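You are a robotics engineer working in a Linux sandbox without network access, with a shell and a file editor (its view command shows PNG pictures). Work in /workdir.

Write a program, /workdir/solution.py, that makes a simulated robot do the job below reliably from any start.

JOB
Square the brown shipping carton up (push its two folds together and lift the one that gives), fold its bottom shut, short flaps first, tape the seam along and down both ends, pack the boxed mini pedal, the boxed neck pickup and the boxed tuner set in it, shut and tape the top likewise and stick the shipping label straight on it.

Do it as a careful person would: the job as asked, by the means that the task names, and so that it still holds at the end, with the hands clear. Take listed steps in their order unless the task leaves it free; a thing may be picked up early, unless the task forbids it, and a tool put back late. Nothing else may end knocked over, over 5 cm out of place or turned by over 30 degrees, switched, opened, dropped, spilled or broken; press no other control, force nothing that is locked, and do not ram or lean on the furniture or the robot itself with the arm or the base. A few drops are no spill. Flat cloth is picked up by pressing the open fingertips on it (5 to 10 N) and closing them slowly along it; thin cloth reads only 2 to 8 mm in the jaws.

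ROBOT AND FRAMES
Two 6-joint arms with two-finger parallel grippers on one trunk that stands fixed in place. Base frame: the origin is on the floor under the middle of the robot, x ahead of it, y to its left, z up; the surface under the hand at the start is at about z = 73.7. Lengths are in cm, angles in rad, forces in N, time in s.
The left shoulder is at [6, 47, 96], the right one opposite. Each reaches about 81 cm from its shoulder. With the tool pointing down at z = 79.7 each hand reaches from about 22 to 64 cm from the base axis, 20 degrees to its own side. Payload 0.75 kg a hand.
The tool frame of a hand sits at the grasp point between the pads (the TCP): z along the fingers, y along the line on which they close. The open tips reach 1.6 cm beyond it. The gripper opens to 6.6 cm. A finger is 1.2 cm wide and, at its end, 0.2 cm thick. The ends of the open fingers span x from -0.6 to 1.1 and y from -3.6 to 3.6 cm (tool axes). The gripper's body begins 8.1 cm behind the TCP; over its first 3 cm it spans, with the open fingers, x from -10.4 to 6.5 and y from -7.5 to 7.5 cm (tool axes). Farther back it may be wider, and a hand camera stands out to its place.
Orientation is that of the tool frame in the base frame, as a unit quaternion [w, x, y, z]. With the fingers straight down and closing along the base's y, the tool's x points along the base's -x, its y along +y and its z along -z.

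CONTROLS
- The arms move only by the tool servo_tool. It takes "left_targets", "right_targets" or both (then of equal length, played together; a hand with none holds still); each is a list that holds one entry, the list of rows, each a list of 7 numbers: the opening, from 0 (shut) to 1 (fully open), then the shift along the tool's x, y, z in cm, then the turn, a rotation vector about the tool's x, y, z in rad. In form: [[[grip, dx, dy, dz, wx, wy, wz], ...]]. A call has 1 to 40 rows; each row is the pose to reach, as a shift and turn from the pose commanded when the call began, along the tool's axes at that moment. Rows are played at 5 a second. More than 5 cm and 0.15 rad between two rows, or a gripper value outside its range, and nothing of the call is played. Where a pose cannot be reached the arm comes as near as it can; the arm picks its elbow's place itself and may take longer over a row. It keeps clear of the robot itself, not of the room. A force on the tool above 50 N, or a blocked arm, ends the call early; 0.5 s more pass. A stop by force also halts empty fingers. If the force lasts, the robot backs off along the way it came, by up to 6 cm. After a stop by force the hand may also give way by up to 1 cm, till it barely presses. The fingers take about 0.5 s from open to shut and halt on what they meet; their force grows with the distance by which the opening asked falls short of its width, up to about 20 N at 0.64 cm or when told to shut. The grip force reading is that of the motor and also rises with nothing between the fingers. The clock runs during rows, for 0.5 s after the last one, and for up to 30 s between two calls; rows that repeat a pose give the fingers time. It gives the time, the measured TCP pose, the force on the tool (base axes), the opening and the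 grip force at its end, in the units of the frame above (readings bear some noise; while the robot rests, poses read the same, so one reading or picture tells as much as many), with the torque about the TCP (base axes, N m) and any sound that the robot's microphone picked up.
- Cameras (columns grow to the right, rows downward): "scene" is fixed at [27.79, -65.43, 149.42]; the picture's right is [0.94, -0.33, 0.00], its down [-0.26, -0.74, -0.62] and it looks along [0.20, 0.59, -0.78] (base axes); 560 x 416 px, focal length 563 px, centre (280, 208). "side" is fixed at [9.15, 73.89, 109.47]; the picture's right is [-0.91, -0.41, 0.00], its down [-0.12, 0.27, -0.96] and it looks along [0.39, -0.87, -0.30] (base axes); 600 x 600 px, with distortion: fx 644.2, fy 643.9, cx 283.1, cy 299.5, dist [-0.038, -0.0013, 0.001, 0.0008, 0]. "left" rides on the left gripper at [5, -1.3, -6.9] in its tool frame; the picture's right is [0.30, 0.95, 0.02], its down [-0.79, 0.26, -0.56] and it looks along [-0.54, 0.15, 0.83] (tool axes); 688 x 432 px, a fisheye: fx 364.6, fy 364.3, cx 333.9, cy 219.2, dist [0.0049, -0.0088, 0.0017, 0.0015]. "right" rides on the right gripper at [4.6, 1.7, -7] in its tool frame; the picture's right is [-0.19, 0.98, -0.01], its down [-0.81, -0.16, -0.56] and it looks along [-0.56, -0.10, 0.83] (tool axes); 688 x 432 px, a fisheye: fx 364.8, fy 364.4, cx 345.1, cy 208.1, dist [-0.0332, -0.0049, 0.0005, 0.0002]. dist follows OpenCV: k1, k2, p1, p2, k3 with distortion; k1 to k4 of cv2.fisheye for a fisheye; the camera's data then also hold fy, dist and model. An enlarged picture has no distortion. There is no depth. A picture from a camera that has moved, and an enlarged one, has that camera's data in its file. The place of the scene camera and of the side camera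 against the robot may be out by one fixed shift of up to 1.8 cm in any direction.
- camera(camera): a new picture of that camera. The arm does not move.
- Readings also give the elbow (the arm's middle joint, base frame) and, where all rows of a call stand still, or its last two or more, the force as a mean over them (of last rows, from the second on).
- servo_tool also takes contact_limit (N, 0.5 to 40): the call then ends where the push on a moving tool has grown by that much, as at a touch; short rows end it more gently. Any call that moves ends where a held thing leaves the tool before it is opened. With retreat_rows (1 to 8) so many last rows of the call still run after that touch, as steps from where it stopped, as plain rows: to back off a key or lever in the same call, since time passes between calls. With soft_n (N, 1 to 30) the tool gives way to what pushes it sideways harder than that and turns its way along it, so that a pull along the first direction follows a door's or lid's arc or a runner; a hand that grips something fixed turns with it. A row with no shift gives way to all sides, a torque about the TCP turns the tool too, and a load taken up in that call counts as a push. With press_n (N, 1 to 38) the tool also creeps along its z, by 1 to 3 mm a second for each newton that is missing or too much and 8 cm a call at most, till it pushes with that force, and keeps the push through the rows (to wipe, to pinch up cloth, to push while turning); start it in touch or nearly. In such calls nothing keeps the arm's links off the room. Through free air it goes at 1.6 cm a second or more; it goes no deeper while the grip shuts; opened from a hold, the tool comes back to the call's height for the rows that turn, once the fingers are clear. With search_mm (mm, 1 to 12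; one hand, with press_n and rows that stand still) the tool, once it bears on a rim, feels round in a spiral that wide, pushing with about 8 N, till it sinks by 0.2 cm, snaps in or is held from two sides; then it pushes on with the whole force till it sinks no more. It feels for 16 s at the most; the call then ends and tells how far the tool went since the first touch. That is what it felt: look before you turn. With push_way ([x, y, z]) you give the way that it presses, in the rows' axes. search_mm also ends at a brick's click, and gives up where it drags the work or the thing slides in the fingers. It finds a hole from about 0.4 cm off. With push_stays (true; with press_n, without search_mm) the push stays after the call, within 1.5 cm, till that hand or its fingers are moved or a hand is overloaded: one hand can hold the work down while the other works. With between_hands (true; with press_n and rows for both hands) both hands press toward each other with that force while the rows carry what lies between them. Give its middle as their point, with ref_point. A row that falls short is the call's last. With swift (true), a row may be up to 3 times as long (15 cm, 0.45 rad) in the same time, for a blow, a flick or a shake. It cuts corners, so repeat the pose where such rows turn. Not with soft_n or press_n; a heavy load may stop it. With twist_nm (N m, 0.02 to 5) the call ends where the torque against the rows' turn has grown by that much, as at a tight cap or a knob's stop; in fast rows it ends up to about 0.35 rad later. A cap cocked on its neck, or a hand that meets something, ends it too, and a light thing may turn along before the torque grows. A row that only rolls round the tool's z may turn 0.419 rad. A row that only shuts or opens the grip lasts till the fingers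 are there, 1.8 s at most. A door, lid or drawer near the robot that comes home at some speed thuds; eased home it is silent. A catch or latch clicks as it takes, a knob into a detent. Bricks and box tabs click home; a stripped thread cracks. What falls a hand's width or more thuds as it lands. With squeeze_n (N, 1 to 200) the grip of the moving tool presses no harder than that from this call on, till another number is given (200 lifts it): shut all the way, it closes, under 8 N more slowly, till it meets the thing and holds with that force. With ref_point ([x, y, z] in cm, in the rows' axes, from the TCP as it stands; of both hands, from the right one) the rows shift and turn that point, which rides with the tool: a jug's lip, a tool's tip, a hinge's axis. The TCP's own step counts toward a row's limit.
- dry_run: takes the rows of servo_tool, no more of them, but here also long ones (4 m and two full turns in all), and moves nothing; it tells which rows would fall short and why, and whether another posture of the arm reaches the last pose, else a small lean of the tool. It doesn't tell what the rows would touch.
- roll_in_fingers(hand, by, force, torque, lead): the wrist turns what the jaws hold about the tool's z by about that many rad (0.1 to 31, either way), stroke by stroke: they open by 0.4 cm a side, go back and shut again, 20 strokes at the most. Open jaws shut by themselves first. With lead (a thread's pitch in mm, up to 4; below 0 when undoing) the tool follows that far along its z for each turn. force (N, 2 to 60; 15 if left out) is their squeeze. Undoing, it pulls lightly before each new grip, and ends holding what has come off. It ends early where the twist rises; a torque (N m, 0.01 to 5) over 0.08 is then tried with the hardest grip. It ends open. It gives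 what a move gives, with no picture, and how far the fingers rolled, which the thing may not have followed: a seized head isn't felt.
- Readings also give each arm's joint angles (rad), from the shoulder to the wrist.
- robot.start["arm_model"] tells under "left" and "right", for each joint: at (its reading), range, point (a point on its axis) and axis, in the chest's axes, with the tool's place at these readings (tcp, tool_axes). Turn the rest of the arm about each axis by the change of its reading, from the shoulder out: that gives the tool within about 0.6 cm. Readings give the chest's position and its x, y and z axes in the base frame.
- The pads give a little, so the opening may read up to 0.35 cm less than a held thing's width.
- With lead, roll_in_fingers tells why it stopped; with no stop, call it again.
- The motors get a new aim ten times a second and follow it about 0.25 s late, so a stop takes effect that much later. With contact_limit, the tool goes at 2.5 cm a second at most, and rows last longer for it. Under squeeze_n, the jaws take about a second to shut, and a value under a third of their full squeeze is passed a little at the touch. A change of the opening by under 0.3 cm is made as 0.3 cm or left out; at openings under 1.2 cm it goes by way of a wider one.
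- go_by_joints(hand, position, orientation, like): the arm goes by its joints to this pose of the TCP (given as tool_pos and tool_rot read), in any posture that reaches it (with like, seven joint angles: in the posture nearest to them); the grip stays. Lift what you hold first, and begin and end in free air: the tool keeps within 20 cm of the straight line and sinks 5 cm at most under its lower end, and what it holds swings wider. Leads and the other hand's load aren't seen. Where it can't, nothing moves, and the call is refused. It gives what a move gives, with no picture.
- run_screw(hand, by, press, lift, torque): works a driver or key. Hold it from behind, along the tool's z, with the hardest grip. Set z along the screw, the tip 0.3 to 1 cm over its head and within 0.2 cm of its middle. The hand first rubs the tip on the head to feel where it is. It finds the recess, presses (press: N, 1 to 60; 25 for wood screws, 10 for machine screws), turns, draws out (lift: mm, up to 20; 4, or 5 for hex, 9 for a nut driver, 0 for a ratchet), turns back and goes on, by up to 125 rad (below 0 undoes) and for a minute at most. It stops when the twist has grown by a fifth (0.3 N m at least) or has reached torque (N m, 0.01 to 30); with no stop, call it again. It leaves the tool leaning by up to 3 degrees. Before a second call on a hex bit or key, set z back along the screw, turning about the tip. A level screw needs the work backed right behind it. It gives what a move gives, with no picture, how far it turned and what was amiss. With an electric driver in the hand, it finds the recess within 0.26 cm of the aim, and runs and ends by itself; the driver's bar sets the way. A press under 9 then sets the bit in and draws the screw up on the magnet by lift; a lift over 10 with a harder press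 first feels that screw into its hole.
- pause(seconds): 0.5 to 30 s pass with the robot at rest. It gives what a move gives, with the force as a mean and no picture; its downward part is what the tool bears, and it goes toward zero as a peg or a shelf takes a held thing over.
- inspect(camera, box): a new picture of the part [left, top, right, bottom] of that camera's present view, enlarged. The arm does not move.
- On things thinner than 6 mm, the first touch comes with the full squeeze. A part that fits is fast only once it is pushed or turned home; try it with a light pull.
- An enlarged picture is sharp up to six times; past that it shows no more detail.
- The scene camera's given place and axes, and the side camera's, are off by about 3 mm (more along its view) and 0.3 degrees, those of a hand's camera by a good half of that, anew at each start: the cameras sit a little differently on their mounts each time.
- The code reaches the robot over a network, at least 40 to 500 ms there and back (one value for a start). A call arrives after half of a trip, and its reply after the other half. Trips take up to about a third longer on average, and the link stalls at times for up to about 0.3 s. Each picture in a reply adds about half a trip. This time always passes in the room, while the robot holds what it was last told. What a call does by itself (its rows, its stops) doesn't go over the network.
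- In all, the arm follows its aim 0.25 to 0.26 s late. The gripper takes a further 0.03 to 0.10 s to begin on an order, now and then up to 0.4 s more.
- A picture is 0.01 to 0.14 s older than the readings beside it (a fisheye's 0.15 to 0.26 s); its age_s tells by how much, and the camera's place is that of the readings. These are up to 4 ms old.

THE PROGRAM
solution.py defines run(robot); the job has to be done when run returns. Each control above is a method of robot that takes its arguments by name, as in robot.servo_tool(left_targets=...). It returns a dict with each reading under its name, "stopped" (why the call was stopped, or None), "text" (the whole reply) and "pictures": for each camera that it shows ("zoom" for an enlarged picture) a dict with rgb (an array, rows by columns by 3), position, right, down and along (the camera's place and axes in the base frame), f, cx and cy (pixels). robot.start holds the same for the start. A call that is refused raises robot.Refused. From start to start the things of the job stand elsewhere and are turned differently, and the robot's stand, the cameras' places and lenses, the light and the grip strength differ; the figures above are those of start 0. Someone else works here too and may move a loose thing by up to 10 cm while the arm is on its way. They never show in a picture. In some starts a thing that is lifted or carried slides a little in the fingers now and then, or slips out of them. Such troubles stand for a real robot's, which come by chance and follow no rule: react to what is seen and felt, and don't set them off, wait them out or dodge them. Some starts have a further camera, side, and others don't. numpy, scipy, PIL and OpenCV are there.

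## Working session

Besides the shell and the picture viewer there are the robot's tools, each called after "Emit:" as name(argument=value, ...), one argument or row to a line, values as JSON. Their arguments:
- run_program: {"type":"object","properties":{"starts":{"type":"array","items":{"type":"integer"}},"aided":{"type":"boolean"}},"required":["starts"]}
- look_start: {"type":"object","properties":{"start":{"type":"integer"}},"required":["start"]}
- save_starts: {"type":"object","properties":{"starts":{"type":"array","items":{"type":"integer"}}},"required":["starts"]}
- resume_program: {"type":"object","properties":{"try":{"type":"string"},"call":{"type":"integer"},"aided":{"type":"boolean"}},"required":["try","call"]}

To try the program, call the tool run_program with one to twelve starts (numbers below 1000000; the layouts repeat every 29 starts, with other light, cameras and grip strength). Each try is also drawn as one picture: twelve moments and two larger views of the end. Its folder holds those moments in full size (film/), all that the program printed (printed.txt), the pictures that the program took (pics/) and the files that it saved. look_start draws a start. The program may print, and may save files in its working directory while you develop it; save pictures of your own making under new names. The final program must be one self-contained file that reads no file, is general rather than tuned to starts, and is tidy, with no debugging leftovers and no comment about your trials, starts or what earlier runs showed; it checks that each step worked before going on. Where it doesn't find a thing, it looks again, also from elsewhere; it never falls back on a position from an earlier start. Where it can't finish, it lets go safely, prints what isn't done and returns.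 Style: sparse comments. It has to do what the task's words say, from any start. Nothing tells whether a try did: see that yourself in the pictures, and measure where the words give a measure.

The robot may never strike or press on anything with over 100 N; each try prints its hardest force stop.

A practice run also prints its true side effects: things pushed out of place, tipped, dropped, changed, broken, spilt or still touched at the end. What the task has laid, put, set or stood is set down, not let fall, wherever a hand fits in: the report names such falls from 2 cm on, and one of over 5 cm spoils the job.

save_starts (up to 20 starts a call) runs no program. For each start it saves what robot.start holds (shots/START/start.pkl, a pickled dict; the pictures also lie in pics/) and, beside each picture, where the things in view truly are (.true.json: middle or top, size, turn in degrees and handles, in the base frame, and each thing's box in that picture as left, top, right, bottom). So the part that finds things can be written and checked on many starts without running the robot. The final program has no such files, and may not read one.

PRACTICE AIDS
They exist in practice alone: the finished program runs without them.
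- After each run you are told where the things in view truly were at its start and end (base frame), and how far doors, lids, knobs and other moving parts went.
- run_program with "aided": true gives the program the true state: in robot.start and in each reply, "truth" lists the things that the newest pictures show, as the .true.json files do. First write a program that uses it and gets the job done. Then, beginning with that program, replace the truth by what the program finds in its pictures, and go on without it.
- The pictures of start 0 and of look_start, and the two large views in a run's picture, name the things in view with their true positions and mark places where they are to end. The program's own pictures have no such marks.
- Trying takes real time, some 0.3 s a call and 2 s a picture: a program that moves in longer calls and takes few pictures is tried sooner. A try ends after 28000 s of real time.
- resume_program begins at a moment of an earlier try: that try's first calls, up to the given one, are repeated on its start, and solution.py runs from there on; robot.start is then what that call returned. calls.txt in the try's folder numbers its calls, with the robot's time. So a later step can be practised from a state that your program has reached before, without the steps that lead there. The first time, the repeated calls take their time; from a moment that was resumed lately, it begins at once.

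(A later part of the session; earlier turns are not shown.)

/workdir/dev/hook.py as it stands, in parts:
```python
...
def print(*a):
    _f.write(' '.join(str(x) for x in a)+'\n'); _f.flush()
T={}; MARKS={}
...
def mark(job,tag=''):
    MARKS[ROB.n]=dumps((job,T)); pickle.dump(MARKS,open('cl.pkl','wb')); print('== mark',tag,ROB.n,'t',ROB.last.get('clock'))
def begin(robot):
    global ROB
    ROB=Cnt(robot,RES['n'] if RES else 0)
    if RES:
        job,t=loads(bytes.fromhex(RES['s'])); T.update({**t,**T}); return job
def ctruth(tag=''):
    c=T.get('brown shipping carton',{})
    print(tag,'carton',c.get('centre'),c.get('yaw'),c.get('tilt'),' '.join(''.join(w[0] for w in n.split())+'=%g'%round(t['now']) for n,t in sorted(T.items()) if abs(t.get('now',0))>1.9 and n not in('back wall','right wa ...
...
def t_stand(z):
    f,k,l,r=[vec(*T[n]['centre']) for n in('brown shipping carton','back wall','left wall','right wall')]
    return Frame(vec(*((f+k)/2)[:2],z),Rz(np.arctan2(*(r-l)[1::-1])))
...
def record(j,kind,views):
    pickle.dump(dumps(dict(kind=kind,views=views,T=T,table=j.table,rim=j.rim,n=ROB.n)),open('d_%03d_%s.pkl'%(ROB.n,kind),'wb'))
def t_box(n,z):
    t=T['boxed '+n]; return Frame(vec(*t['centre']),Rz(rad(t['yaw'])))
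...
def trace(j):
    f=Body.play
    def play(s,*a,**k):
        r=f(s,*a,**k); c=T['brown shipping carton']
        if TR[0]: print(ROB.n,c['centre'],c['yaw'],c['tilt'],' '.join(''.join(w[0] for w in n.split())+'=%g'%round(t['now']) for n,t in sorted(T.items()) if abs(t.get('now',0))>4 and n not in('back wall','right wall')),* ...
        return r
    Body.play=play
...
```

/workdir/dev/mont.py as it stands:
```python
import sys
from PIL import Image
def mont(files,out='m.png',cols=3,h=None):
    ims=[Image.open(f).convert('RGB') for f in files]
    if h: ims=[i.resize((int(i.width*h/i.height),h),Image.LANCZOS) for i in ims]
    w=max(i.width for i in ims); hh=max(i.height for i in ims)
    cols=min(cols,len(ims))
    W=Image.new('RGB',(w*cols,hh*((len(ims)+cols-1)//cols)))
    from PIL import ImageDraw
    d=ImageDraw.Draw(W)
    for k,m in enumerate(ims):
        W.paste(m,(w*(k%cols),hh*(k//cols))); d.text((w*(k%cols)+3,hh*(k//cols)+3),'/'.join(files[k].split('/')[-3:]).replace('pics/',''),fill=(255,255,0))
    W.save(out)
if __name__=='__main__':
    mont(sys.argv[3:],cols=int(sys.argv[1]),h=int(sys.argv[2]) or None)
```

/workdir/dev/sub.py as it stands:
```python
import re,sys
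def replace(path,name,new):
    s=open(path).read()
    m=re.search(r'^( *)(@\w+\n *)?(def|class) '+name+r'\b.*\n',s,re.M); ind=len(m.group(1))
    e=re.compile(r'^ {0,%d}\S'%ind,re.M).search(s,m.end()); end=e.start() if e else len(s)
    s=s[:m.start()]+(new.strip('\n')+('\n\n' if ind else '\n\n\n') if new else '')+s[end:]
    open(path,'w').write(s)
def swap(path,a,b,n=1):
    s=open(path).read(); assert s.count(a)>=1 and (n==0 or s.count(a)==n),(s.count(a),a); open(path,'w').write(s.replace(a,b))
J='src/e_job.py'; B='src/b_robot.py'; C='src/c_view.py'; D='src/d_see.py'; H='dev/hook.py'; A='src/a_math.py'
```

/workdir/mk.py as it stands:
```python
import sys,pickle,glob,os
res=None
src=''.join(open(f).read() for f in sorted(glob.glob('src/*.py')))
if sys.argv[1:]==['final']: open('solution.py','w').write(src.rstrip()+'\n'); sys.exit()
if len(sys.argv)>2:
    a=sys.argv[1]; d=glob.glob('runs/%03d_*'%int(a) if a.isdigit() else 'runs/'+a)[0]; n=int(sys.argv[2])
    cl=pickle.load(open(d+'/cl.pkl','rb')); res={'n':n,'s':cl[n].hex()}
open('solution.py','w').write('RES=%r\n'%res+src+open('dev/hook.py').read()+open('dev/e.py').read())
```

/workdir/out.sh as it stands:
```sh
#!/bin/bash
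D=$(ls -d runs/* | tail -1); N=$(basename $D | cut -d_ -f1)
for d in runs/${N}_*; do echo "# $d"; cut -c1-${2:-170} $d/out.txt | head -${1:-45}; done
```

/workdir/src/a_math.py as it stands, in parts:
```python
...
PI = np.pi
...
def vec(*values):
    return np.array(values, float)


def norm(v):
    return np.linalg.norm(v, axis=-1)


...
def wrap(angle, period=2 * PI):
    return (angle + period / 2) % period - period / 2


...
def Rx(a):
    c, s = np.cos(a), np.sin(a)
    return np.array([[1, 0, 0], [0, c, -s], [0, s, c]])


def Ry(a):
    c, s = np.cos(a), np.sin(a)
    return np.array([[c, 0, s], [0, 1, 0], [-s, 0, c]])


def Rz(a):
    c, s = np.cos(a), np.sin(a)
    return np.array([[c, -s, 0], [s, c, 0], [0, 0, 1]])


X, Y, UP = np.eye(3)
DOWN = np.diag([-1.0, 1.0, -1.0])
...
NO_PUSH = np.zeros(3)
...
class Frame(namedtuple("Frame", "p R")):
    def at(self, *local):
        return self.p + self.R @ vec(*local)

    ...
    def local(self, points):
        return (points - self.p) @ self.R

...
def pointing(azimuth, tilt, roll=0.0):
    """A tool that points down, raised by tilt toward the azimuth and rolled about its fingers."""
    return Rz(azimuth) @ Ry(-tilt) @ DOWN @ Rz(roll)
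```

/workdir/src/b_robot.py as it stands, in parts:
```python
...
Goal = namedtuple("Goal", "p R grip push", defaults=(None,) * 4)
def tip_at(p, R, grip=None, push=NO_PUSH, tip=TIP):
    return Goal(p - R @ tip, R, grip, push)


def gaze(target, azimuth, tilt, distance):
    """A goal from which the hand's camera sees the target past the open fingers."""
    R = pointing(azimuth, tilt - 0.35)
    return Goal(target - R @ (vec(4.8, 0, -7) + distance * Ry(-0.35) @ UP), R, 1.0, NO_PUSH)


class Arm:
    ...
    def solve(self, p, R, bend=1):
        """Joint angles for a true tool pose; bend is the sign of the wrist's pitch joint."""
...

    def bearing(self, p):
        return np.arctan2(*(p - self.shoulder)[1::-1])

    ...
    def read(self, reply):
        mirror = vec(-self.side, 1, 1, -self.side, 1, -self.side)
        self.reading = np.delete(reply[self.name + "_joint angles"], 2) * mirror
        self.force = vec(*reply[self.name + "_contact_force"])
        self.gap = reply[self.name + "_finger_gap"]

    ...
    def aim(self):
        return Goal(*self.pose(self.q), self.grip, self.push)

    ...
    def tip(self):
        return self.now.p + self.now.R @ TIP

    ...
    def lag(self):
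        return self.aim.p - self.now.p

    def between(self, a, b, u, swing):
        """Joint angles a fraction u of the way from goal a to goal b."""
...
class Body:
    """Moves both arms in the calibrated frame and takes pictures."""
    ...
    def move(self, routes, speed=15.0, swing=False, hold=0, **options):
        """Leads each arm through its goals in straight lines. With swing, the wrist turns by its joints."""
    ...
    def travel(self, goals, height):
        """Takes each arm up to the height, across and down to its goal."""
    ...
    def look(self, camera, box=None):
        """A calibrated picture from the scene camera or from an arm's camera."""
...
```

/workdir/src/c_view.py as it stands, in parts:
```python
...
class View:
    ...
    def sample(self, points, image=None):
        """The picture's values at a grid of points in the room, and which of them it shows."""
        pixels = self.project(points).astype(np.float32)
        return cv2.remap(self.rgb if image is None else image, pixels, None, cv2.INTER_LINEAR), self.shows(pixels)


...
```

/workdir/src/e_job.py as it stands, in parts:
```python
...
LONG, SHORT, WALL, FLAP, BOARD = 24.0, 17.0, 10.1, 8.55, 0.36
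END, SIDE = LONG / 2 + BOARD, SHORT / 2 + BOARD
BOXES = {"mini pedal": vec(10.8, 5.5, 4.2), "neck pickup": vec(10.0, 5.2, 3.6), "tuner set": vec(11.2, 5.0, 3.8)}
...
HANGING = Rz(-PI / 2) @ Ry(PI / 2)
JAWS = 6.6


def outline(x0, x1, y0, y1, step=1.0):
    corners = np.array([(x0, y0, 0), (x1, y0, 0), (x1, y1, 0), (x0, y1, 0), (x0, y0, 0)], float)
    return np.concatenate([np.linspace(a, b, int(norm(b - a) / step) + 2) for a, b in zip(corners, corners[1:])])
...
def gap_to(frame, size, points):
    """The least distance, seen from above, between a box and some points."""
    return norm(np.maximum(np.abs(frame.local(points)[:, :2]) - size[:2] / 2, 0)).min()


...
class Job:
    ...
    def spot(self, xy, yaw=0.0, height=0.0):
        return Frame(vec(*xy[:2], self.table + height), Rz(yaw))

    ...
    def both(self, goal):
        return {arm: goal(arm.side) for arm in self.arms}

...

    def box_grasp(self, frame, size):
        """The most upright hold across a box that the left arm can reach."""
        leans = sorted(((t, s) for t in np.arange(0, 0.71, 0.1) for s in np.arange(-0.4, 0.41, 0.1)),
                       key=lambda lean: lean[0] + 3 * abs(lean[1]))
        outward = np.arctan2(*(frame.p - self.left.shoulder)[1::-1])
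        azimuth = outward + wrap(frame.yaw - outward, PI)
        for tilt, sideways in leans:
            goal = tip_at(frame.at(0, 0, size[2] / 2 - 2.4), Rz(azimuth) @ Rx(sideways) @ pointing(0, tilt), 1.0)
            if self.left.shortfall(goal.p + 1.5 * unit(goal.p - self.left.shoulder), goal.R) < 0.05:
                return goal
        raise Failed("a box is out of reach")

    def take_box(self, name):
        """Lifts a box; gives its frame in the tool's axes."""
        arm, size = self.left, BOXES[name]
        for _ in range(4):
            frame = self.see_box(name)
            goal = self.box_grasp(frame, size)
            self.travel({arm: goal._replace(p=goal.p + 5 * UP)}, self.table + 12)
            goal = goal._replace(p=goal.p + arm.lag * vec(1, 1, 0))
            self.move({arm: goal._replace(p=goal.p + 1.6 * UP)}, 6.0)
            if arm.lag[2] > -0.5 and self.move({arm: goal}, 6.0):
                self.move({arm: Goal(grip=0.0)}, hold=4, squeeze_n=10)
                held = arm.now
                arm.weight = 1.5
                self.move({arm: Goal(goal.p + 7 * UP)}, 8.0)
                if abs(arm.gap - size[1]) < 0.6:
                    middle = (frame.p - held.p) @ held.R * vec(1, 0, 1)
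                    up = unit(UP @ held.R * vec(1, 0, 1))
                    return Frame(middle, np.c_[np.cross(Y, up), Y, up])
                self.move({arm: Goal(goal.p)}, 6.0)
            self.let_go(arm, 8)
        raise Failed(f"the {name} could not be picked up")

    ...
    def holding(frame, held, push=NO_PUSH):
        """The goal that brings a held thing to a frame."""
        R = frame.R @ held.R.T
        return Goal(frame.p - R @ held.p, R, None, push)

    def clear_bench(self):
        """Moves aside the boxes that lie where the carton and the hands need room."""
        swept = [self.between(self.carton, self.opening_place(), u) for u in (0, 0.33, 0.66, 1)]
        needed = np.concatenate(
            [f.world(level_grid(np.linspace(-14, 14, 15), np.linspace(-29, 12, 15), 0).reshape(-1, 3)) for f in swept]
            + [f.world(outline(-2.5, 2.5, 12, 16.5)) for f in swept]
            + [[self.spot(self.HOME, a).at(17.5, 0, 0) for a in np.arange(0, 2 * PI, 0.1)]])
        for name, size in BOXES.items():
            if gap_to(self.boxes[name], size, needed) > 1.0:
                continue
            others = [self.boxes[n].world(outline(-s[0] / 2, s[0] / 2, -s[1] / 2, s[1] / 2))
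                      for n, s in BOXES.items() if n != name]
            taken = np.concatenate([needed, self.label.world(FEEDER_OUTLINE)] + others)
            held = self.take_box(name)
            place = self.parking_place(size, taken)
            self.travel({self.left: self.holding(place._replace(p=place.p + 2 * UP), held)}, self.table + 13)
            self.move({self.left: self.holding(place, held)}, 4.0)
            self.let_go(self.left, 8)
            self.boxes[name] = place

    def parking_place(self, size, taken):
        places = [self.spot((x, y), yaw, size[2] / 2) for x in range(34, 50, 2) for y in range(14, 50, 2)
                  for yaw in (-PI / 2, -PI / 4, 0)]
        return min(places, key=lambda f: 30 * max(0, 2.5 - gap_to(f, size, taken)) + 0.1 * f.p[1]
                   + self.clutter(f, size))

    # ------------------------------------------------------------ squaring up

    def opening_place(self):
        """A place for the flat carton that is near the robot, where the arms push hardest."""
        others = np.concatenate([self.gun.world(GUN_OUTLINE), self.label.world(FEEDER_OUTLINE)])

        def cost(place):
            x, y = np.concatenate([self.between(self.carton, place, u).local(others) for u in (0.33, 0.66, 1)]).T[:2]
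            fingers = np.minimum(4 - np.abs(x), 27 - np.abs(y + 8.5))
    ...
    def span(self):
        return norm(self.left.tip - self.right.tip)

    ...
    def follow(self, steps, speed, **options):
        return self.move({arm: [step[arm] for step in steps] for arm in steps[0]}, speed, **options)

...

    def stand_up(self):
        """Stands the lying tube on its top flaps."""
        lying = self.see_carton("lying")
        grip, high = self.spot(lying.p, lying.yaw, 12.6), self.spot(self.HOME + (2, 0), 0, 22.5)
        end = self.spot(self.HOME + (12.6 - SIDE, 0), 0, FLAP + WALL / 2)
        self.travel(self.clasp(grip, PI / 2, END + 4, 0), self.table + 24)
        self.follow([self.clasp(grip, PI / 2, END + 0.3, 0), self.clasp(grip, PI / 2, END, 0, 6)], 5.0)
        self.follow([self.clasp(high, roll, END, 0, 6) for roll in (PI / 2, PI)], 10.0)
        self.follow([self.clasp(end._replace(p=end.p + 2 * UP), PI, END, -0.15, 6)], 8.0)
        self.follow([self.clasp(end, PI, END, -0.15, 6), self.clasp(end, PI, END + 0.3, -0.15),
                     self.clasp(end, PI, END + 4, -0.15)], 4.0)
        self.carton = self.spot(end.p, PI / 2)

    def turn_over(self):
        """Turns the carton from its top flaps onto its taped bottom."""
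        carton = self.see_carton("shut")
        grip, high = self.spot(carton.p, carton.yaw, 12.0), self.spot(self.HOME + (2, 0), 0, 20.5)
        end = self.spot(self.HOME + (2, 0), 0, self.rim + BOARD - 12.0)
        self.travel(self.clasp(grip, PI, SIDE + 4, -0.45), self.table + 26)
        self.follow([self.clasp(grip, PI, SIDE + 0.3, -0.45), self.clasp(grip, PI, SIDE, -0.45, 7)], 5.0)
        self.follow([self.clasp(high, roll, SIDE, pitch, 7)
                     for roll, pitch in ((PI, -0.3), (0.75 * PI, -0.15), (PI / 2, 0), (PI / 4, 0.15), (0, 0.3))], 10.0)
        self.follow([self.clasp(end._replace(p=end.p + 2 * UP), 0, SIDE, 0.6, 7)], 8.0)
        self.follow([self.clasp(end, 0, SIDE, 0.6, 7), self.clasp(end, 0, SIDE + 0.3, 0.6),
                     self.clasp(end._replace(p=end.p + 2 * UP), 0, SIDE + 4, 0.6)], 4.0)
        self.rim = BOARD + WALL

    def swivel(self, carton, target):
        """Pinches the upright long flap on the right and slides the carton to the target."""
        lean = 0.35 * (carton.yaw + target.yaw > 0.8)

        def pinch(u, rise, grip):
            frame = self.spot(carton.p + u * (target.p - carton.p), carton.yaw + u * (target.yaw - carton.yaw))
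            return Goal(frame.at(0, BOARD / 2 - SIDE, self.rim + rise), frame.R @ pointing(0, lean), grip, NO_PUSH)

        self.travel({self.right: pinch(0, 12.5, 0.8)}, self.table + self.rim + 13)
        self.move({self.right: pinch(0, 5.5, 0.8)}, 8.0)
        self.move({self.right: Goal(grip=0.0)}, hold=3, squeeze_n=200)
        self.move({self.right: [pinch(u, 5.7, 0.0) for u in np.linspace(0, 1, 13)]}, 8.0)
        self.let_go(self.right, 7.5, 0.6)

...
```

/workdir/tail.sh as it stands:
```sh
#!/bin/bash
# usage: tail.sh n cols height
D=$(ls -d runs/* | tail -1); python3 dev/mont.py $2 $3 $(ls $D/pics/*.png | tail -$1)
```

Emit:
resume_program(
  try="062_start14",
  call=263,
  aided=true,
)

```text
start 14: the program ran to its end; ended at 552 s after 35 calls; force stops 0; side effects: the hand isn't clear of ship box; picture: runs/064_start14/film.png
truly, at the start (base frame, cm): brown shipping carton middle [44.8, -11.0, 74.2], turned -71.0 degrees; boxed mini pedal middle [30.3, 27.1, 76.1], turned 102.0 degrees; brown shipping carton inside top [40.6, -12.4, 82.8], turned -71.0 degrees; boxed neck pickup middle [41.3, 17.6, 75.8], turned -89.0 degrees; boxed tuner set middle [31.8, 7.5, 75.9], turned -101.0 degrees; shipping label middle [51.9, 20.9, 81.5], turned -85.0 degrees; brown shipping carton left bottom flap middle [35.2, -10.5, 74.9], turned to 0.0 degrees (shut 90.0, open 0.0); brown shipping carton front bottom flap middle [35.9, -14.0, 74.2], turned to 0.0 degrees (shut 90.0, open 0.0); brown shipping carton left wall middle [43.7, -7.7, 74.9], turned to 2.0 degrees (shut 90.0, open 0.0); brown shipping carton back bottom flap middle [41.3, -30.1, 75.2], turned to 0.0 degrees (shut 90.0, open 0.0); label feeder middle [54.5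, 21.2, 77.7], turned -85.0 degrees; brown shipping carton back wall middle [50.2, -27.1, 75.2], turned to 178.0 degrees (shut 90.0, open 0.0); brown shipping carton left top flap middle [52.2, -4.8, 74.9], turned to 0.0 degrees (shut 90.0, open 0.0); brown shipping carton right bottom flap middle [42.8, -33.3, 74.5], turned to -0.0 degrees (shut 90.0, open 0.0); brown shipping carton front top flap middle [53.7, -8.0, 74.2], turned to 0.0 degrees (shut 90.0, open 0.0); power plug middle [38.9, 39.2, 74.6], turned -126.0 degrees
truly, at the end (base frame, cm): brown shipping carton middle [38.0, -15.4, 87.6], turned -14.0 degrees; boxed mini pedal middle [30.3, 27.1, 76.1], turned 102.0 degrees; brown shipping carton inside top [40.1, -7.0, 92.1], turned -14.0 degrees; boxed neck pickup middle [40.3, 26.1, 75.8], turned -90.0 degrees; boxed tuner set middle [40.4, 35.8, 76.4], turned 0.0 degrees; shipping label middle [51.9, 20.9, 81.5], turned -85.0 degrees; brown shipping carton back wall middle [42.7, 1.3, 87.6], turned to 92.3 degrees (shut 90.0, open 0.0); brown shipping carton front bottom flap middle [39.1, -11.2, 92.7], turned to 90.1 degrees (shut 90.0, open 0.0); brown shipping carton back top flap middle [42.7, 1.2, 78.3], turned to 1.3 degrees (shut 90.0, open 0.0); brown shipping carton front top flap middle [38.1, -15.3, 78.3], turned to 0.8 degrees (shut 90.0, open 0.0); brown shipping carton back bottom flap middle [41.7, -2.9, 92.7], turned to 90.2 degrees (shut 90.0, open 0.0); brown shipping carton left bottom flap middle [32.7, -5.3, 92.3], turned to 90.2 degrees (shut 90.0, open 0.0); brown shipping carton right bottom flap middle [48.1, -8.7, 92.3], turned to 89.9 degrees (shut 90.0, open 0.0); brown shipping carton right wall middle [52.2, -9.9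, 87.6], turned to 87.7 degrees (shut 90.0, open 0.0); brown shipping carton left wall middle [28.6, -4.2, 87.6], turned to 87.7 degrees (shut 90.0, open 0.0); brown shipping carton right top flap middle [52.2, -9.9, 78.7], turned to 0.0 degrees (shut 90.0, open 0.0)
truly, parts that move: brown shipping carton left bottom flap turns from 90 (shut) to 0 (open) degrees: 0 at the start, 0 to 90.4 on the way, 90.2 at the end; brown shipping carton front bottom flap turns from 90 (shut) to 0 (open) degrees: 0 at the start, 0 to 90.2 on the way, 90.1 at the end; brown shipping carton left wall turns from 90 (shut) to 0 (open) degrees: 2 at the start, 2 to 87.7 on the way, 87.7 at the end; brown shipping carton back bottom flap turns from 90 (shut) to 0 (open) degrees: 0 at the start, 0 to 90.3 on the way, 90.2 at the end; brown shipping carton back wall turns from 90 (shut) to 0 (open) degrees: 178 at the start, 92.3 to 178 on the way, 92.3 at the end; brown shipping carton left top flap turns from 90 (shut) to 0 (open) degrees: 0 at the start, 0 to 0 on the way, 0 at the end; brown shipping carton right bottom flap turns from 90 (shut) to 0 (open) degrees: -0 at the start, -0 to 90 on the way, 89.9 at the end; brown shipping carton front top flap turns from 90 (shut) to 0 (open) degrees: 0 at the start, 0 to 1.1 on the way, 0.8 at the end
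```

```bash
cd /workdir && ./out.sh 50 220
```

```text
# runs/064_start14
0 0.5 7 18.02 [-0.15  0.01 -0.11] [-0.26  0.33  0.28] | 2.1 0.0 90 18.06 | 2.1 0.0 90 18.07 [ 2.5  7.5 -7.4] [-1.3 -8.5 -8.2]
0 0.5 11 17.95 [-0.1  -0.09 -0.13] [-0.2   0.16  0.15] | 1.8 0.0 90 18.06 | 1.9 0.0 90 18.0 [ 4.  11.4 -7. ] [ -3.3 -13.3  -8.7]
0 0.1 7 17.85 [ 0.02 -0.02 -0.18] [-0.15  0.16  0.02] | 1.7 1.7 91 17.85 | 1.7 1.7 91 17.85 [ 13.5   1.2 -10.3] [  4.2  -6.2 -11.2]
1.5707963267948966 0 7 17.81 [-0.01 -0.03 -0.16] [-0.06  0.08  0.04] | 1.6 1.6 90 17.82 | 1.6 1.6 90 17.82 [12.9  0.8 -9.6] [  4.8  -5.6 -14.1]
3.141592653589793 -0.55 11 18.7 [-0.56 -0.43 -0.1 ] [-0.42  0.52  0.3 ] | 1.9 0.0 90 18.73 | 2.0 0.0 90 18.74 [ 4.4 14.8 -7.4] [ -3.4 -15.2  -9.1]
```

```bash
cd /workdir && python3 - <<'E'
exec(open('dev/sub.py').read())
replace(J,'clasp','''
    def clasp(self, frame, roll, half, force=0.0):
        """Goals for two open hands that hold the carton between their fingertips, which grip only if set square."""
        tilt = PI / 2 - 0.12 * np.cos(roll)
        return self.both(lambda s: tip_at(frame.at(0, s * half, 0), frame.R @ Ry(roll) @ pointing(-s * PI / 2, tilt),
                                          0.7, -s * force * frame.R[:, 1]))

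    def tumble(self, start, end, half, rolls):
        """Gives the carton a quarter turn just above the bench; start and end lie midway between the hands."""
        self.follow([self.clasp(start, rolls[0], half + gap, force) for gap, force in ((3, 0), (0.3, 0), (0, 7))], 6.0)
        route = []
        for u in np.linspace(0, 1, 7):
            height = (vec(start.p[2], end.p[2]) - self.table) @ vec(np.cos(u * PI / 2), np.sin(u * PI / 2))
            frame = self.between(start, end, u)
            route.append(self.clasp(self.spot(frame.p, frame.yaw, height + 1.8), np.interp(u, [0, 1], rolls), half, 7))
        held = abs(self.span() - 2 * half) < 1.0 and self.follow(route, 8.0) and abs(self.span() - 2 * half) < 1.0
        if held:
            self.move(self.clasp(end, rolls[1], half, 7), 4.0)
        self.move({arm: Goal(push=NO_PUSH) for arm in self.arms})
        self.move({arm: Goal(arm.aim.p - 3 * arm.aim.R[:, 2]) for arm in self.arms}, 6.0)
        return held
''')
replace(J,'stand_up','''
    def stand_up(self):
        """Stands the lying tube on its top flaps."""
        lying = self.see_carton("lying")
        start, end = self.spot(lying.p, lying.yaw, SIDE + 2), self.spot(self.HOME + (2, 0), 0, FLAP + WALL / 2)
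        self.travel(self.clasp(start, 0, END + 3), self.table + 24)
        self.tumble(start, end, END, (0, PI / 2))
        self.carton = self.spot(self.HOME, PI / 2)
''')
replace(J,'turn_over','''
    def turn_over(self):
        """Turns the carton from its top flaps onto an end, and on onto its taped bottom."""
        carton = self.see_carton("shut")
        start = self.spot(carton.p, wrap(carton.yaw, PI), 14.5)
        self.travel(self.clasp(start, PI / 2, SIDE + 3), self.table + 26)
        self.tumble(start, self.spot(self.HOME - (3, 0), 0, END), SIDE, (PI / 2, 0))
        self.tumble(self.spot(self.HOME + (2, 0), 0, 14), self.spot(self.HOME - (3, 0), 0, 9.45), SIDE, (PI / 2, 0))
        self.rim = BOARD + WALL
''')
E
cat > dev/e.py <<'E'
def run(robot):
  try:
    j=begin(robot)
    trace(j); j.turn_over(); j.look('scene'); j.carton=j.spot(j.HOME); j.rim+=8.5; j.see_carton('up'); j.rim-=8.5; mark(j,'turned')
  except Exception: print(traceback.format_exc()[-300:])
E
python3 mk.py 62 263; ls shots/0 shots/0/pics; head -c 300 shots/0/pics/*scene*true*; cat dev/lay.py | head -20
```

```text
shots/0:
pics
start.pkl

shots/0/pics:
000_left.json
000_left.png
000_left.true.json
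000_right.json
000_right.png
000_right.true.json
000_scene.json
000_scene.png
000_scene.true.json
000_side.json
000_side.png
000_side.true.json
{"time_s": 0.0, "things": [{"name": "brown shipping carton", "centre": [40.6, -9.1, 73.9], "size": [24.0, 10.1, 0.4], "yaw": -88.0, "tilt": 0, "foot_top_z": [73.7, 74.1]}, {"name": "boxed mini pedal", "centre": [27.8, 24.4, 75.8], "size": [10.8, 5.5, 4.2], "yaw": -79.0, "tilt": 0, "foot_top_z": [73.import sys; sys.path.insert(0,'.')
import numpy as np, cv2, json, glob
def things(s):
    T={}
    for f in glob.glob(f'shots/{s}/pics/*.true.json')+glob.glob(f'shots/{s}/*.true.json'):
        d=json.load(open(f)); d=d if isinstance(d,list) else d.get('things',d)
        for t in d: T[t['name']]=t
    return T
im=np.full((4*230,5*300,3),255,np.uint8)
for s in range(20):
    T=things(s); ox,oy=(s%5)*300,(s//5)*230
    P=lambda x,y:(int(ox+125-y*2.4),int(oy+215-x*2.4))
    def rect(c,yaw,x0,x1,y0,y1,col):
        a=np.radians(yaw); R=np.array([[np.cos(a),-np.sin(a)],[np.sin(a),np.cos(a)]]); q=[np.array(c[:2])+R@v for v in([x0,y0],[x1,y0],[x1,y1],[x0,y1])]
        cv2.polylines(im,[np.array([P(*v) for v in q])],True,col,1); return np.array(q)
    for x in(20,40,60): cv2.line(im,P(x,50),P(x,-70),(225,225,225))
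    for y in(-40,-20,0,20): cv2.line(im,P(10,y),P(80,y),(225,225,225) if y else (150,150,150))
    my=[]
    for n,t in T.items():
        if n=='brown shipping carton': rect(t['centre'],t['yaw']+90,-13.6,13.6,-29,12,(0,100,160))
```

Emit:
resume_program(
  try="062_start14",
  call=263,
  aided=true,
)

```text
start 14: the program ran to its end; ended at 532 s after 24 calls; force stops 0; side effects: none; picture: runs/065_start14/film.png
truly, at the start (base frame, cm): brown shipping carton middle [44.8, -11.0, 74.2], turned -71.0 degrees; boxed mini pedal middle [30.3, 27.1, 76.1], turned 102.0 degrees; brown shipping carton inside top [40.6, -12.4, 82.8], turned -71.0 degrees; boxed neck pickup middle [41.3, 17.6, 75.8], turned -89.0 degrees; boxed tuner set middle [31.8, 7.5, 75.9], turned -101.0 degrees; shipping label middle [51.9, 20.9, 81.5], turned -85.0 degrees; brown shipping carton left bottom flap middle [35.2, -10.5, 74.9], turned to 0.0 degrees (shut 90.0, open 0.0); brown shipping carton front bottom flap middle [35.9, -14.0, 74.2], turned to 0.0 degrees (shut 90.0, open 0.0); brown shipping carton left wall middle [43.7, -7.7, 74.9], turned to 2.0 degrees (shut 90.0, open 0.0); brown shipping carton back bottom flap middle [41.3, -30.1, 75.2], turned to 0.0 degrees (shut 90.0, open 0.0); label feeder middle [54.5, 21.2, 77.7], turned -85.0 degrees; brown shipping carton back wall middle [50.2, -27.1, 75.2], turned to 178.0 degrees (shut 90.0, open 0.0); brown shipping carton left top flap middle [52.2, -4.8, 74.9], turned to 0.0 degrees (shut 90.0, open 0.0); brown shipping carton right bottom flap middle [42.8, -33.3, 74.5], turned to -0.0 degrees (shut 90.0, open 0.0); brown shipping carton front top flap middle [53.7, -8.0, 74.2], turned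 to 0.0 degrees (shut 90.0, open 0.0); power plug middle [38.9, 39.2, 74.6], turned -126.0 degrees
truly, at the end (base frame, cm): brown shipping carton middle [40.3, -14.7, 79.2], turned 179.0 degrees; boxed mini pedal middle [30.3, 27.1, 76.1], turned 102.0 degrees; boxed neck pickup middle [40.3, 26.1, 75.8], turned -90.0 degrees; boxed tuner set middle [40.4, 35.8, 76.4], turned 0.0 degrees; shipping label middle [51.9, 20.9, 81.5], turned -85.0 degrees; brown shipping carton back top flap middle [40.0, 2.6, 88.6], turned to 0.7 degrees (shut 90.0, open 0.0); brown shipping carton front top flap middle [40.3, -14.7, 88.6], turned to 0.8 degrees (shut 90.0, open 0.0); brown shipping carton right top flap middle [28.0, -5.9, 88.2], turned to 0.0 degrees (shut 90.0, open 0.0); brown shipping carton left top flap middle [52.3, -6.2, 88.2], turned to 1.1 degrees (shut 90.0, open 0.0); brown shipping carton back wall middle [40.0, 2.6, 79.2], turned to 92.2 degrees (shut 90.0, open 0.0); brown shipping carton right wall middle [28.0, -5.8, 79.2], turned to 87.8 degrees (shut 90.0, open 0.0); brown shipping carton front bottom flap middle [40.4, -10.4, 74.2], turned to 90.2 degrees (shut 90.0, open 0.0); brown shipping carton back bottom flap middle [39.9, -1.7, 74.2], turned to 90.2 degrees (shut 90.0, open 0.0); brown shipping carton right bottom flap middle [32.3, -5.8, 74.6], turned to 90.0 degrees (shut 90.0, open 0.0); brown shipping carton left wall middle [52.3, -6.2, 79.2], turned to 87.8 degrees (shut 90.0, open 0.0)
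truly, parts that move: brown shipping carton left bottom flap turns from 90 (shut) to 0 (open) degrees: 0 at the start, 0 to 90.4 on the way, 90 at the end; brown shipping carton front bottom flap turns from 90 (shut) to 0 (open) degrees: 0 at the start, 0 to 90.2 on the way, 90.2 at the end; brown shipping carton left wall turns from 90 (shut) to 0 (open) degrees: 2 at the start, 2 to 87.8 on the way, 87.8 at the end; brown shipping carton back bottom flap turns from 90 (shut) to 0 (open) degrees: 0 at the start, 0 to 90.3 on the way, 90.2 at the end; brown shipping carton back wall turns from 90 (shut) to 0 (open) degrees: 178 at the start, 92.2 to 178 on the way, 92.2 at the end; brown shipping carton left top flap turns from 90 (shut) to 0 (open) degrees: 0 at the start, 0 to 1.1 on the way, 1.1 at the end; brown shipping carton right bottom flap turns from 90 (shut) to 0 (open) degrees: -0 at the start, -0 to 90 on the way, 90 at the end; brown shipping carton front top flap turns from 90 (shut) to 0 (open) degrees: 0 at the start, 0 to 1.1 on the way, 0.8 at the end
```

```bash
cd /workdir && ./out.sh 50 200; ./tail.sh 4 4 300
```

```text
# runs/065_start14
264 [38.8, -15.9, 87.6] -12.0 90 bbf=90 fbf=90 lbf=90 lw=88 rbf=90 [ 0.  -0.2 -0.1] [0.  0.  0.3]
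265 [38.8, -15.9, 87.6] -12.0 90 bbf=90 fbf=90 lbf=90 lw=88 rbf=90 [0.  0.1 0.1] [ 0.1 -0.   0.1]
266 [38.8, -15.9, 87.6] -12.0 90 bbf=90 fbf=90 lbf=90 lw=88 rbf=90 [0.  0.1 0.1] [ 0.1 -0.   0.1]
shut carton [38.8, -15.9, 87.6] -12.0 90 bbf=90 fbf=90 lbf=90 lw=88 rbf=90
270 [38.8, -15.9, 87.6] -12.0 90 bbf=90 fbf=90 lbf=90 lw=88 rbf=90 [-0.1 -0.1 -0.2] [-0.1  0.1  0. ]
271 [38.9, -15.8, 87.6] -12.0 90 bbf=90 fbf=90 lbf=90 lw=88 rbf=90 [-0.1 -0.  -0.1] [-0.   0.1  0. ]
272 [39.2, -14.6, 87.7] -113.0 89 bbf=90 fbf=90 lbf=90 lw=88 rbf=90 [ 0.2  0.  -0. ] [-0.2  0.1 -0. ]
273 [39.2, -14.5, 86.4] 86.0 90 bbf=90 fbf=90 lbf=90 lw=88 rbf=90 [-0.  -0.1 -0.3] [-0.2 -0.  -0.4]
274 [39.4, -14.6, 86.4] 90.0 91 bbf=90 fbf=90 lbf=90 lw=88 rbf=90 [-0.1 -0.2 -0.1] [-0.3  0.1 -0.2]
275 [39.4, -14.4, 86.4] 91.0 92 bbf=90 fbf=90 lbf=90 lw=88 rbf=90 [ 0.1 -0.1  0.3] [ 0.1 -0.   0.1]
276 [39.5, -14.6, 86.4] 62.0 92 bbf=90 fbf=90 lbf=90 lw=88 rbf=90 [-0.4 -0.2 -0.3] [-0.1  0.  -0.1]
277 [40.4, -14.8, 81.3] 179.0 90 bbf=90 fbf=90 lbf=90 lw=88 rbf=90 [ 0.3  0.1 -0. ] [-0.3  0.2  0.1]
278 [40.3, -14.8, 79.6] 180.0 91 bbf=90 fbf=90 lbf=90 lw=88 rbf=90 [ 0.3 -0.   0.2] [-0.3  0.2  0. ]
279 [40.5, -14.8, 79.5] 179.0 90 bbf=90 fbf=90 lbf=90 lw=88 rbf=90 [ 0.1 -0.1  0.1] [-0.5  0.2  0. ]
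280 [40.3, -14.7, 79.2] 179.0 90 bbf=90 fbf=90 lbf=90 lw=88 rbf=90 [0.2 0.  0.3] [0.2 0.  0.2]
282 [40.3, -14.7, 79.2] 179.0 90 bbf=90 fbf=90 lbf=90 lw=88 rbf=90 [0.1 0.1 0.2] [-0.1  0.1  0.1]
283 [40.3, -14.7, 79.2] 179.0 90 bbf=90 fbf=90 lbf=90 lw=88 rbf=90 [-0.1  0.1  0.1] [-0.1 -0.  -0.1]
284 [40.3, -14.7, 79.2] 179.0 90 bbf=90 fbf=90 lbf=90 lw=88 rbf=90 [-0.1  0.1  0.1] [-0.1 -0.  -0.1]
up carton [40.3, -14.7, 79.2] 179.0 90 bbf=90 fbf=90 lbf=90 lw=88 rbf=90
== mark turned 287 t 530.5
```

View /workdir/m.png

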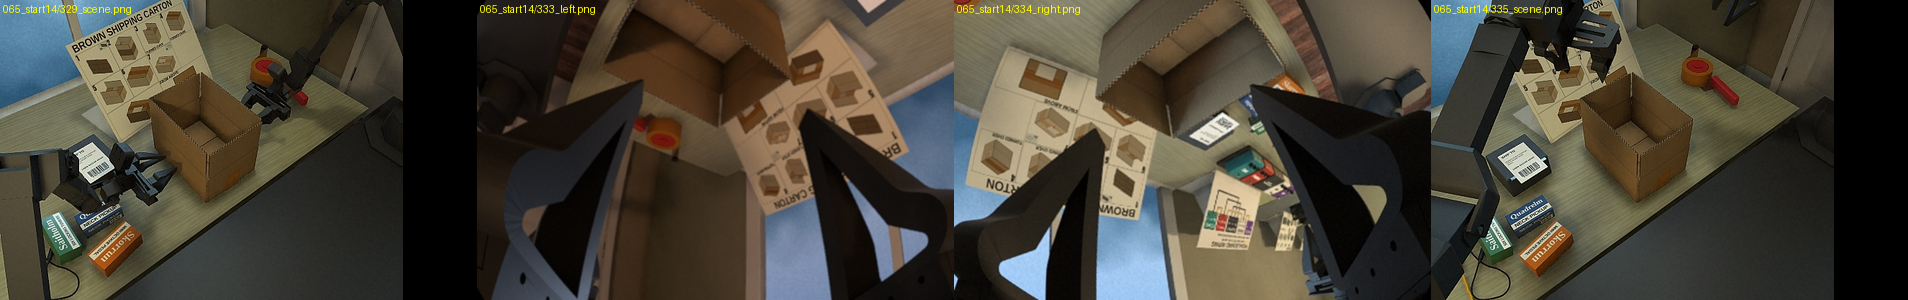

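```bash
cd /workdir && python3 - <<'E'
exec(open('dev/sub.py').read())
swap(J,"""        lean = 0.35 * (carton.yaw + target.yaw > 0.8)

""","")
swap(J,"frame.R @ pointing(0, lean), grip, NO_PUSH)","frame.R @ DOWN, grip, NO_PUSH)")
E
cat > dev/e.py <<'E'
def run(robot):
  try:
    j=begin(robot); c=j.carton
    j.swivel(j.spot(c.p,wrap(c.yaw,PI)),j.spot((38,-2),-PI/2)); ctruth('sw'); j.rim+=8.5; j.see_carton('up'); j.rim-=8.5; mark(j,'swivelled')
    j.move({j.left:Goal(vec(40,22,100),pointing(0,0),.8),j.right:gaze(vec(42,22,108),PI/2,1.57,35)},20,swing=True,hold=2); v=j.look(j.right); a=j.left.now
    j.move({j.left:Goal(vec(42,22,100),pointing(-PI/2,0),.8)},20,swing=True,hold=2); w=j.look(j.right); b=j.left.now
    u,z=np.meshgrid(np.arange(-13,13,.05),np.arange(28,-1,-.05)); out=[]
    for view,t,k in((v,a,0),(w,b,1)):
        im=view.sample(t.p+u[...,None]*t.R[:,k]+(1.6-z[...,None])*t.R[:,2])[0]; im=(255*(im/255.)**.5).astype(np.uint8); im[::40,::2]=(255,0,0); im[::2,20::40]=(255,0,0); im[:,260]=im[560]=im[360]=(0,255,0); out.append(im)
    cv2.imwrite('sil.png',np.hstack(out)[...,::-1])
  except Exception: print(traceback.format_exc()[-300:])
E
python3 mk.py 65 287
```

```text
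(no output)
```

Emit:
resume_program(
  try="065_start14",
  call=287,
  aided=true,
)

```text
start 14: the program ran to its end; ended at 568 s after 16 calls; force stops 0; side effects: none; picture: runs/066_start14/film.png
truly, at the start (base frame, cm): brown shipping carton middle [44.8, -11.0, 74.2], turned -71.0 degrees; boxed mini pedal middle [30.3, 27.1, 76.1], turned 102.0 degrees; brown shipping carton inside top [40.6, -12.4, 82.8], turned -71.0 degrees; boxed neck pickup middle [41.3, 17.6, 75.8], turned -89.0 degrees; boxed tuner set middle [31.8, 7.5, 75.9], turned -101.0 degrees; shipping label middle [51.9, 20.9, 81.5], turned -85.0 degrees; brown shipping carton left bottom flap middle [35.2, -10.5, 74.9], turned to 0.0 degrees (shut 90.0, open 0.0); brown shipping carton front bottom flap middle [35.9, -14.0, 74.2], turned to 0.0 degrees (shut 90.0, open 0.0); brown shipping carton left wall middle [43.7, -7.7, 74.9], turned to 2.0 degrees (shut 90.0, open 0.0); brown shipping carton back bottom flap middle [41.3, -30.1, 75.2], turned to 0.0 degrees (shut 90.0, open 0.0); label feeder middle [54.5, 21.2, 77.7], turned -85.0 degrees; brown shipping carton back wall middle [50.2, -27.1, 75.2], turned to 178.0 degrees (shut 90.0, open 0.0); brown shipping carton left top flap middle [52.2, -4.8, 74.9], turned to 0.0 degrees (shut 90.0, open 0.0); brown shipping carton right bottom flap middle [42.8, -33.3, 74.5], turned to -0.0 degrees (shut 90.0, open 0.0); brown shipping carton front top flap middle [53.7, -8.0, 74.2], turned to 0.0 degrees (shut 90.0, open 0.0); power plug middle [38.9, 39.2, 74.6], turned -126.0 degrees
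truly, at the end (base frame, cm): brown shipping carton middle [29.5, -2.1, 79.2], turned 90.0 degrees; boxed mini pedal middle [30.3, 27.1, 76.1], turned 102.0 degrees; brown shipping carton inside top [38.2, -2.1, 74.8], turned 90.0 degrees; boxed neck pickup middle [40.3, 26.1, 75.8], turned -90.0 degrees; boxed tuner set middle [40.4, 35.8, 76.4], turned 0.0 degrees; shipping label middle [51.9, 20.9, 81.5], turned -85.0 degrees; brown shipping carton right top flap middle [38.2, 10.4, 88.2], turned to 0.0 degrees (shut 90.0, open 0.0); brown shipping carton back top flap middle [46.8, -1.4, 88.6], turned to 0.7 degrees (shut 90.0, open 0.0); brown shipping carton left top flap middle [38.2, -13.9, 88.2], turned to 1.1 degrees (shut 90.0, open 0.0); brown shipping carton right wall middle [38.2, 10.4, 79.2], turned to 87.8 degrees (shut 90.0, open 0.0); brown shipping carton front top flap middle [29.5, -2.1, 88.6], turned to -0.9 degrees (shut 90.0, open 0.0); label feeder middle [54.5, 21.2, 77.7], turned -85.0 degrees; brown shipping carton right bottom flap middle [38.3, 6.1, 74.6], turned to 89.9 degrees (shut 90.0, open 0.0); power plug middle [39.0, 39.3, 74.7], turned -126.0 degrees; brown shipping carton back wall middle [46.9, -1.4, 79.2], turned to 92.2 degrees (shut 90.0, open 0.0); power plug middle [47.1, 40.7, 74.6], turned -99.0 degrees
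truly, parts that move: brown shipping carton left bottom flap turns from 90 (shut) to 0 (open) degrees: 0 at the start, 0 to 90.4 on the way, 89.9 at the end; brown shipping carton front bottom flap turns from 90 (shut) to 0 (open) degrees: 0 at the start, 0 to 90.2 on the way, 90.1 at the end; brown shipping carton left wall turns from 90 (shut) to 0 (open) degrees: 2 at the start, 2 to 87.8 on the way, 87.8 at the end; brown shipping carton back bottom flap turns from 90 (shut) to 0 (open) degrees: 0 at the start, 0 to 90.3 on the way, 90.2 at the end; brown shipping carton back wall turns from 90 (shut) to 0 (open) degrees: 178 at the start, 92.2 to 178 on the way, 92.2 at the end; brown shipping carton left top flap turns from 90 (shut) to 0 (open) degrees: 0 at the start, 0 to 1.1 on the way, 1.1 at the end; brown shipping carton right bottom flap turns from 90 (shut) to 0 (open) degrees: -0 at the start, -0 to 90 on the way, 89.9 at the end; brown shipping carton front top flap turns from 90 (shut) to 0 (open) degrees: 0 at the start, -0.9 to 1.2 on the way, -0.9 at the end
```

```bash
cd /workdir && ./out.sh 50 200; cp runs/066*/sil.png m.png
```

```text
# runs/066_start14
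sw carton [29.5, -2.1, 79.2] 90.0 90 bbf=90 fbf=90 lbf=90 lw=88 rbf=90
up carton [29.5, -2.1, 79.2] 90.0 90 bbf=90 fbf=90 lbf=90 lw=88 rbf=90
== mark swivelled 299 t 556.8
```

View /workdir/m.png

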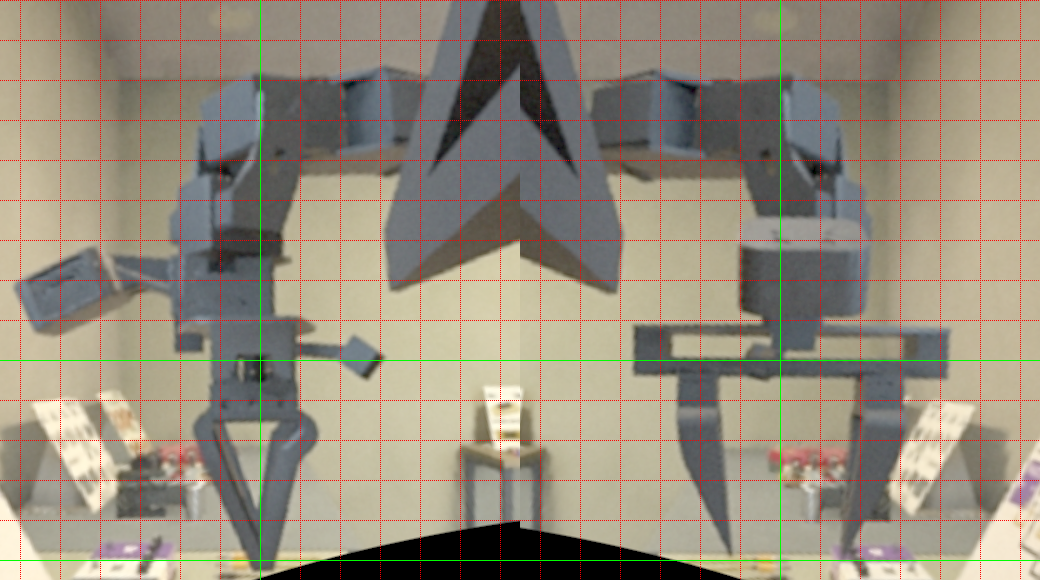

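```bash
cd /workdir && python3 - <<'E'
exec(open('dev/sub.py').read())
swap(B,'''    def bearing(self''','''    def ease(self, goal, rise=0.0):
        """How far the joints stay from their ends and from a straight wrist, at a goal and above it."""
        places = goal.p + np.linspace(0, rise, 4)[:, None] * UP
        q = np.array([self.solve(p, goal.R) for p in places])
        slack = (59.5 - norm(places - self.HAND * goal.R[:, 2] - self.shoulder)) / 10
        return min((q - self.LOW).min(), (self.HIGH - q).min(), q[:, 4].min() - 0.1, slack.min())

    def bearing(self''')
replace(J,'box_grasp','''
    def box_grasp(self, frame, size, leans):
        """The first of the leans at which the left hand can take a box across its width."""
        for tilt, sideways in leans:
            goals = [tip_at(frame.at(0, 0, size[2] / 2 - 2.0), frame.R @ Rz(turn) @ Rx(sideways) @ pointing(0, tilt), 1.0)
                     for turn in (0, PI)]
            goal = max(goals, key=lambda g: self.left.ease(g, 9))
            if self.left.ease(goal, 9) > 0.03:
                return goal
''')
swap(J,"def take_box(self, name):","def take_box(self, name, leans):")
swap(J,"self.box_grasp(frame, size)\n","self.box_grasp(frame, size, leans)\n")
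swap(J,"self.take_box(name)","self.take_box(name, ANY_LEAN)")
swap(J,"if gap_to(self.boxes[name], size, needed) > 1.0:","if gap_to(self.boxes[name], size, needed) > 1.0 and self.box_grasp(self.boxes[name], size, PACKING_LEAN):")
swap(J,"JAWS = 6.6\n","""JAWS = 6.6
PACKING_LEAN = [(0.43, 0.0)]
ANY_LEAN = sorted(((t, s) for t in np.arange(0, 0.71, 0.1) for s in np.arange(-0.4, 0.41, 0.1)),
                  key=lambda lean: lean[0] + 3 * abs(lean[1]))
""")
swap(J,'''    # ------------------------------------------------------------ squaring up''','''    def stow(self, name, turn, y, floor):
        """Lowers a box into the carton, at y from the middle and turned against its length."""
        arm, size = self.left, BOXES[name]
        held = self.take_box(name, PACKING_LEAN)
        carton = self.carton

        def at(y, z):
            return self.holding(Frame(carton.at(0, y, z + size[2] / 2) + trim, carton.R @ Rz(turn)), held)

        trim = np.zeros(3)
        self.travel({arm: at(y / 2, 21)}, self.table + 25)
        carton, held = self.see_load(name)
        self.move({arm: [at(y / 2, 20), at(y / 2, 17), at(y, 14), at(y, floor + 4.5)]}, 8.0)
        trim = arm.lag * (1, 1, 0)
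        self.move({arm: [at(y, floor + 4), at(y, floor)]}, 5.0)
        arm.weight = 0.0
        self.move({arm: Goal(grip=min(1.0, (size[1] + 1) / JAWS))}, hold=2)
        self.move({arm: at(y, 21)}, 10.0)

    def shove(self):
        """Pushes the box in the middle of the carton to the near wall, swinging the shut fingers about the rail."""
        def at(y, z):
            R = self.carton.R @ Rx(np.arcsin(y / 10.5)) @ pointing(0, 0.2)
            return tip_at(self.carton.at(0, y, z), R, 0.0, tip=vec(0.25, 0, 0.5))

        self.travel({self.left: at(4.0, 12)}, self.table + 22)
        self.move({self.left: [at(y, 4.0) for y in np.linspace(4.0, -3.3, 6)] + [at(-2.3, 5)]}, 5.0)
        self.move({self.left: at(0, 22)}, 10.0)

    def pack(self):
        """The boxes go in the middle, where they leave room to bend the short flaps down."""
        self.stow("neck pickup", 0, 0, 2 * BOARD)
        self.shove()
        self.stow("mini pedal", PI / 2, 2.7, BOARD)
        self.stow("tuner set", PI / 2, 2.3, BOARD + BOXES["mini pedal"][2])

    # ------------------------------------------------------------ squaring up''')
swap(J,"self.rim = BOARD + WALL","self.rim = BOARD / 2 + WALL")
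open(H,'a').write('''def d_load(j,name):
    j.travel({j.right:gaze(vec(*j.carton.p[:2],j.table+15),1.1,.7,40)},j.table+26); j.move({j.right:Goal()},hold=1); record(j,'load',[j.look(j.right),j.look(j.left)])
    c=t_stand(j.table); j.carton=j.spot(c.p,wrap(c.yaw+PI/2,PI)-PI/2); n=j.left.now; b=t_box(name,0)
    up=UP@pointing(0,.43); print('load',T['boxed '+name],(b.p-n.p)@n.R)
    return j.carton,Frame((b.p-n.p)@n.R,np.c_[np.cross(Y,up),Y,up])
Job.see_load=d_load
def btruth(j):
    c=t_stand(j.table); c=j.spot(c.p,wrap(c.yaw+PI/2,PI)-PI/2)
    print(*[(n[:4],c.local(t_box(n,0).p).round(1).tolist(),round(np.degrees(wrap(t_box(n,0).yaw-c.yaw,PI/2))),T['boxed '+n]['tilt']) for n in BOXES])
''')
E
cat > dev/e.py <<'E'
def run(robot):
  try:
    j=begin(robot); c=j.carton; j.rim=BOARD/2+WALL; j.carton=j.spot(c.p,wrap(c.yaw+PI/2,PI)-PI/2)
    f=Body.play
    def play(s,*a,**k):
        r=f(s,*a,**k)
        if j.left.tip[1]<8: print(ROB.n,j.carton.local(j.left.tip).round(1),j.left.lag.round(1),T['brown shipping carton']['centre'])
        return r
    Body.play=play
    j.pack(); Body.play=f; j.rim+=8.5; j.see_carton('up'); j.rim-=8.5; btruth(j); mark(j,'packed')
  except Exception: print(traceback.format_exc()[-300:])
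E
python3 mk.py 66 299
```

```text
(no output)
```

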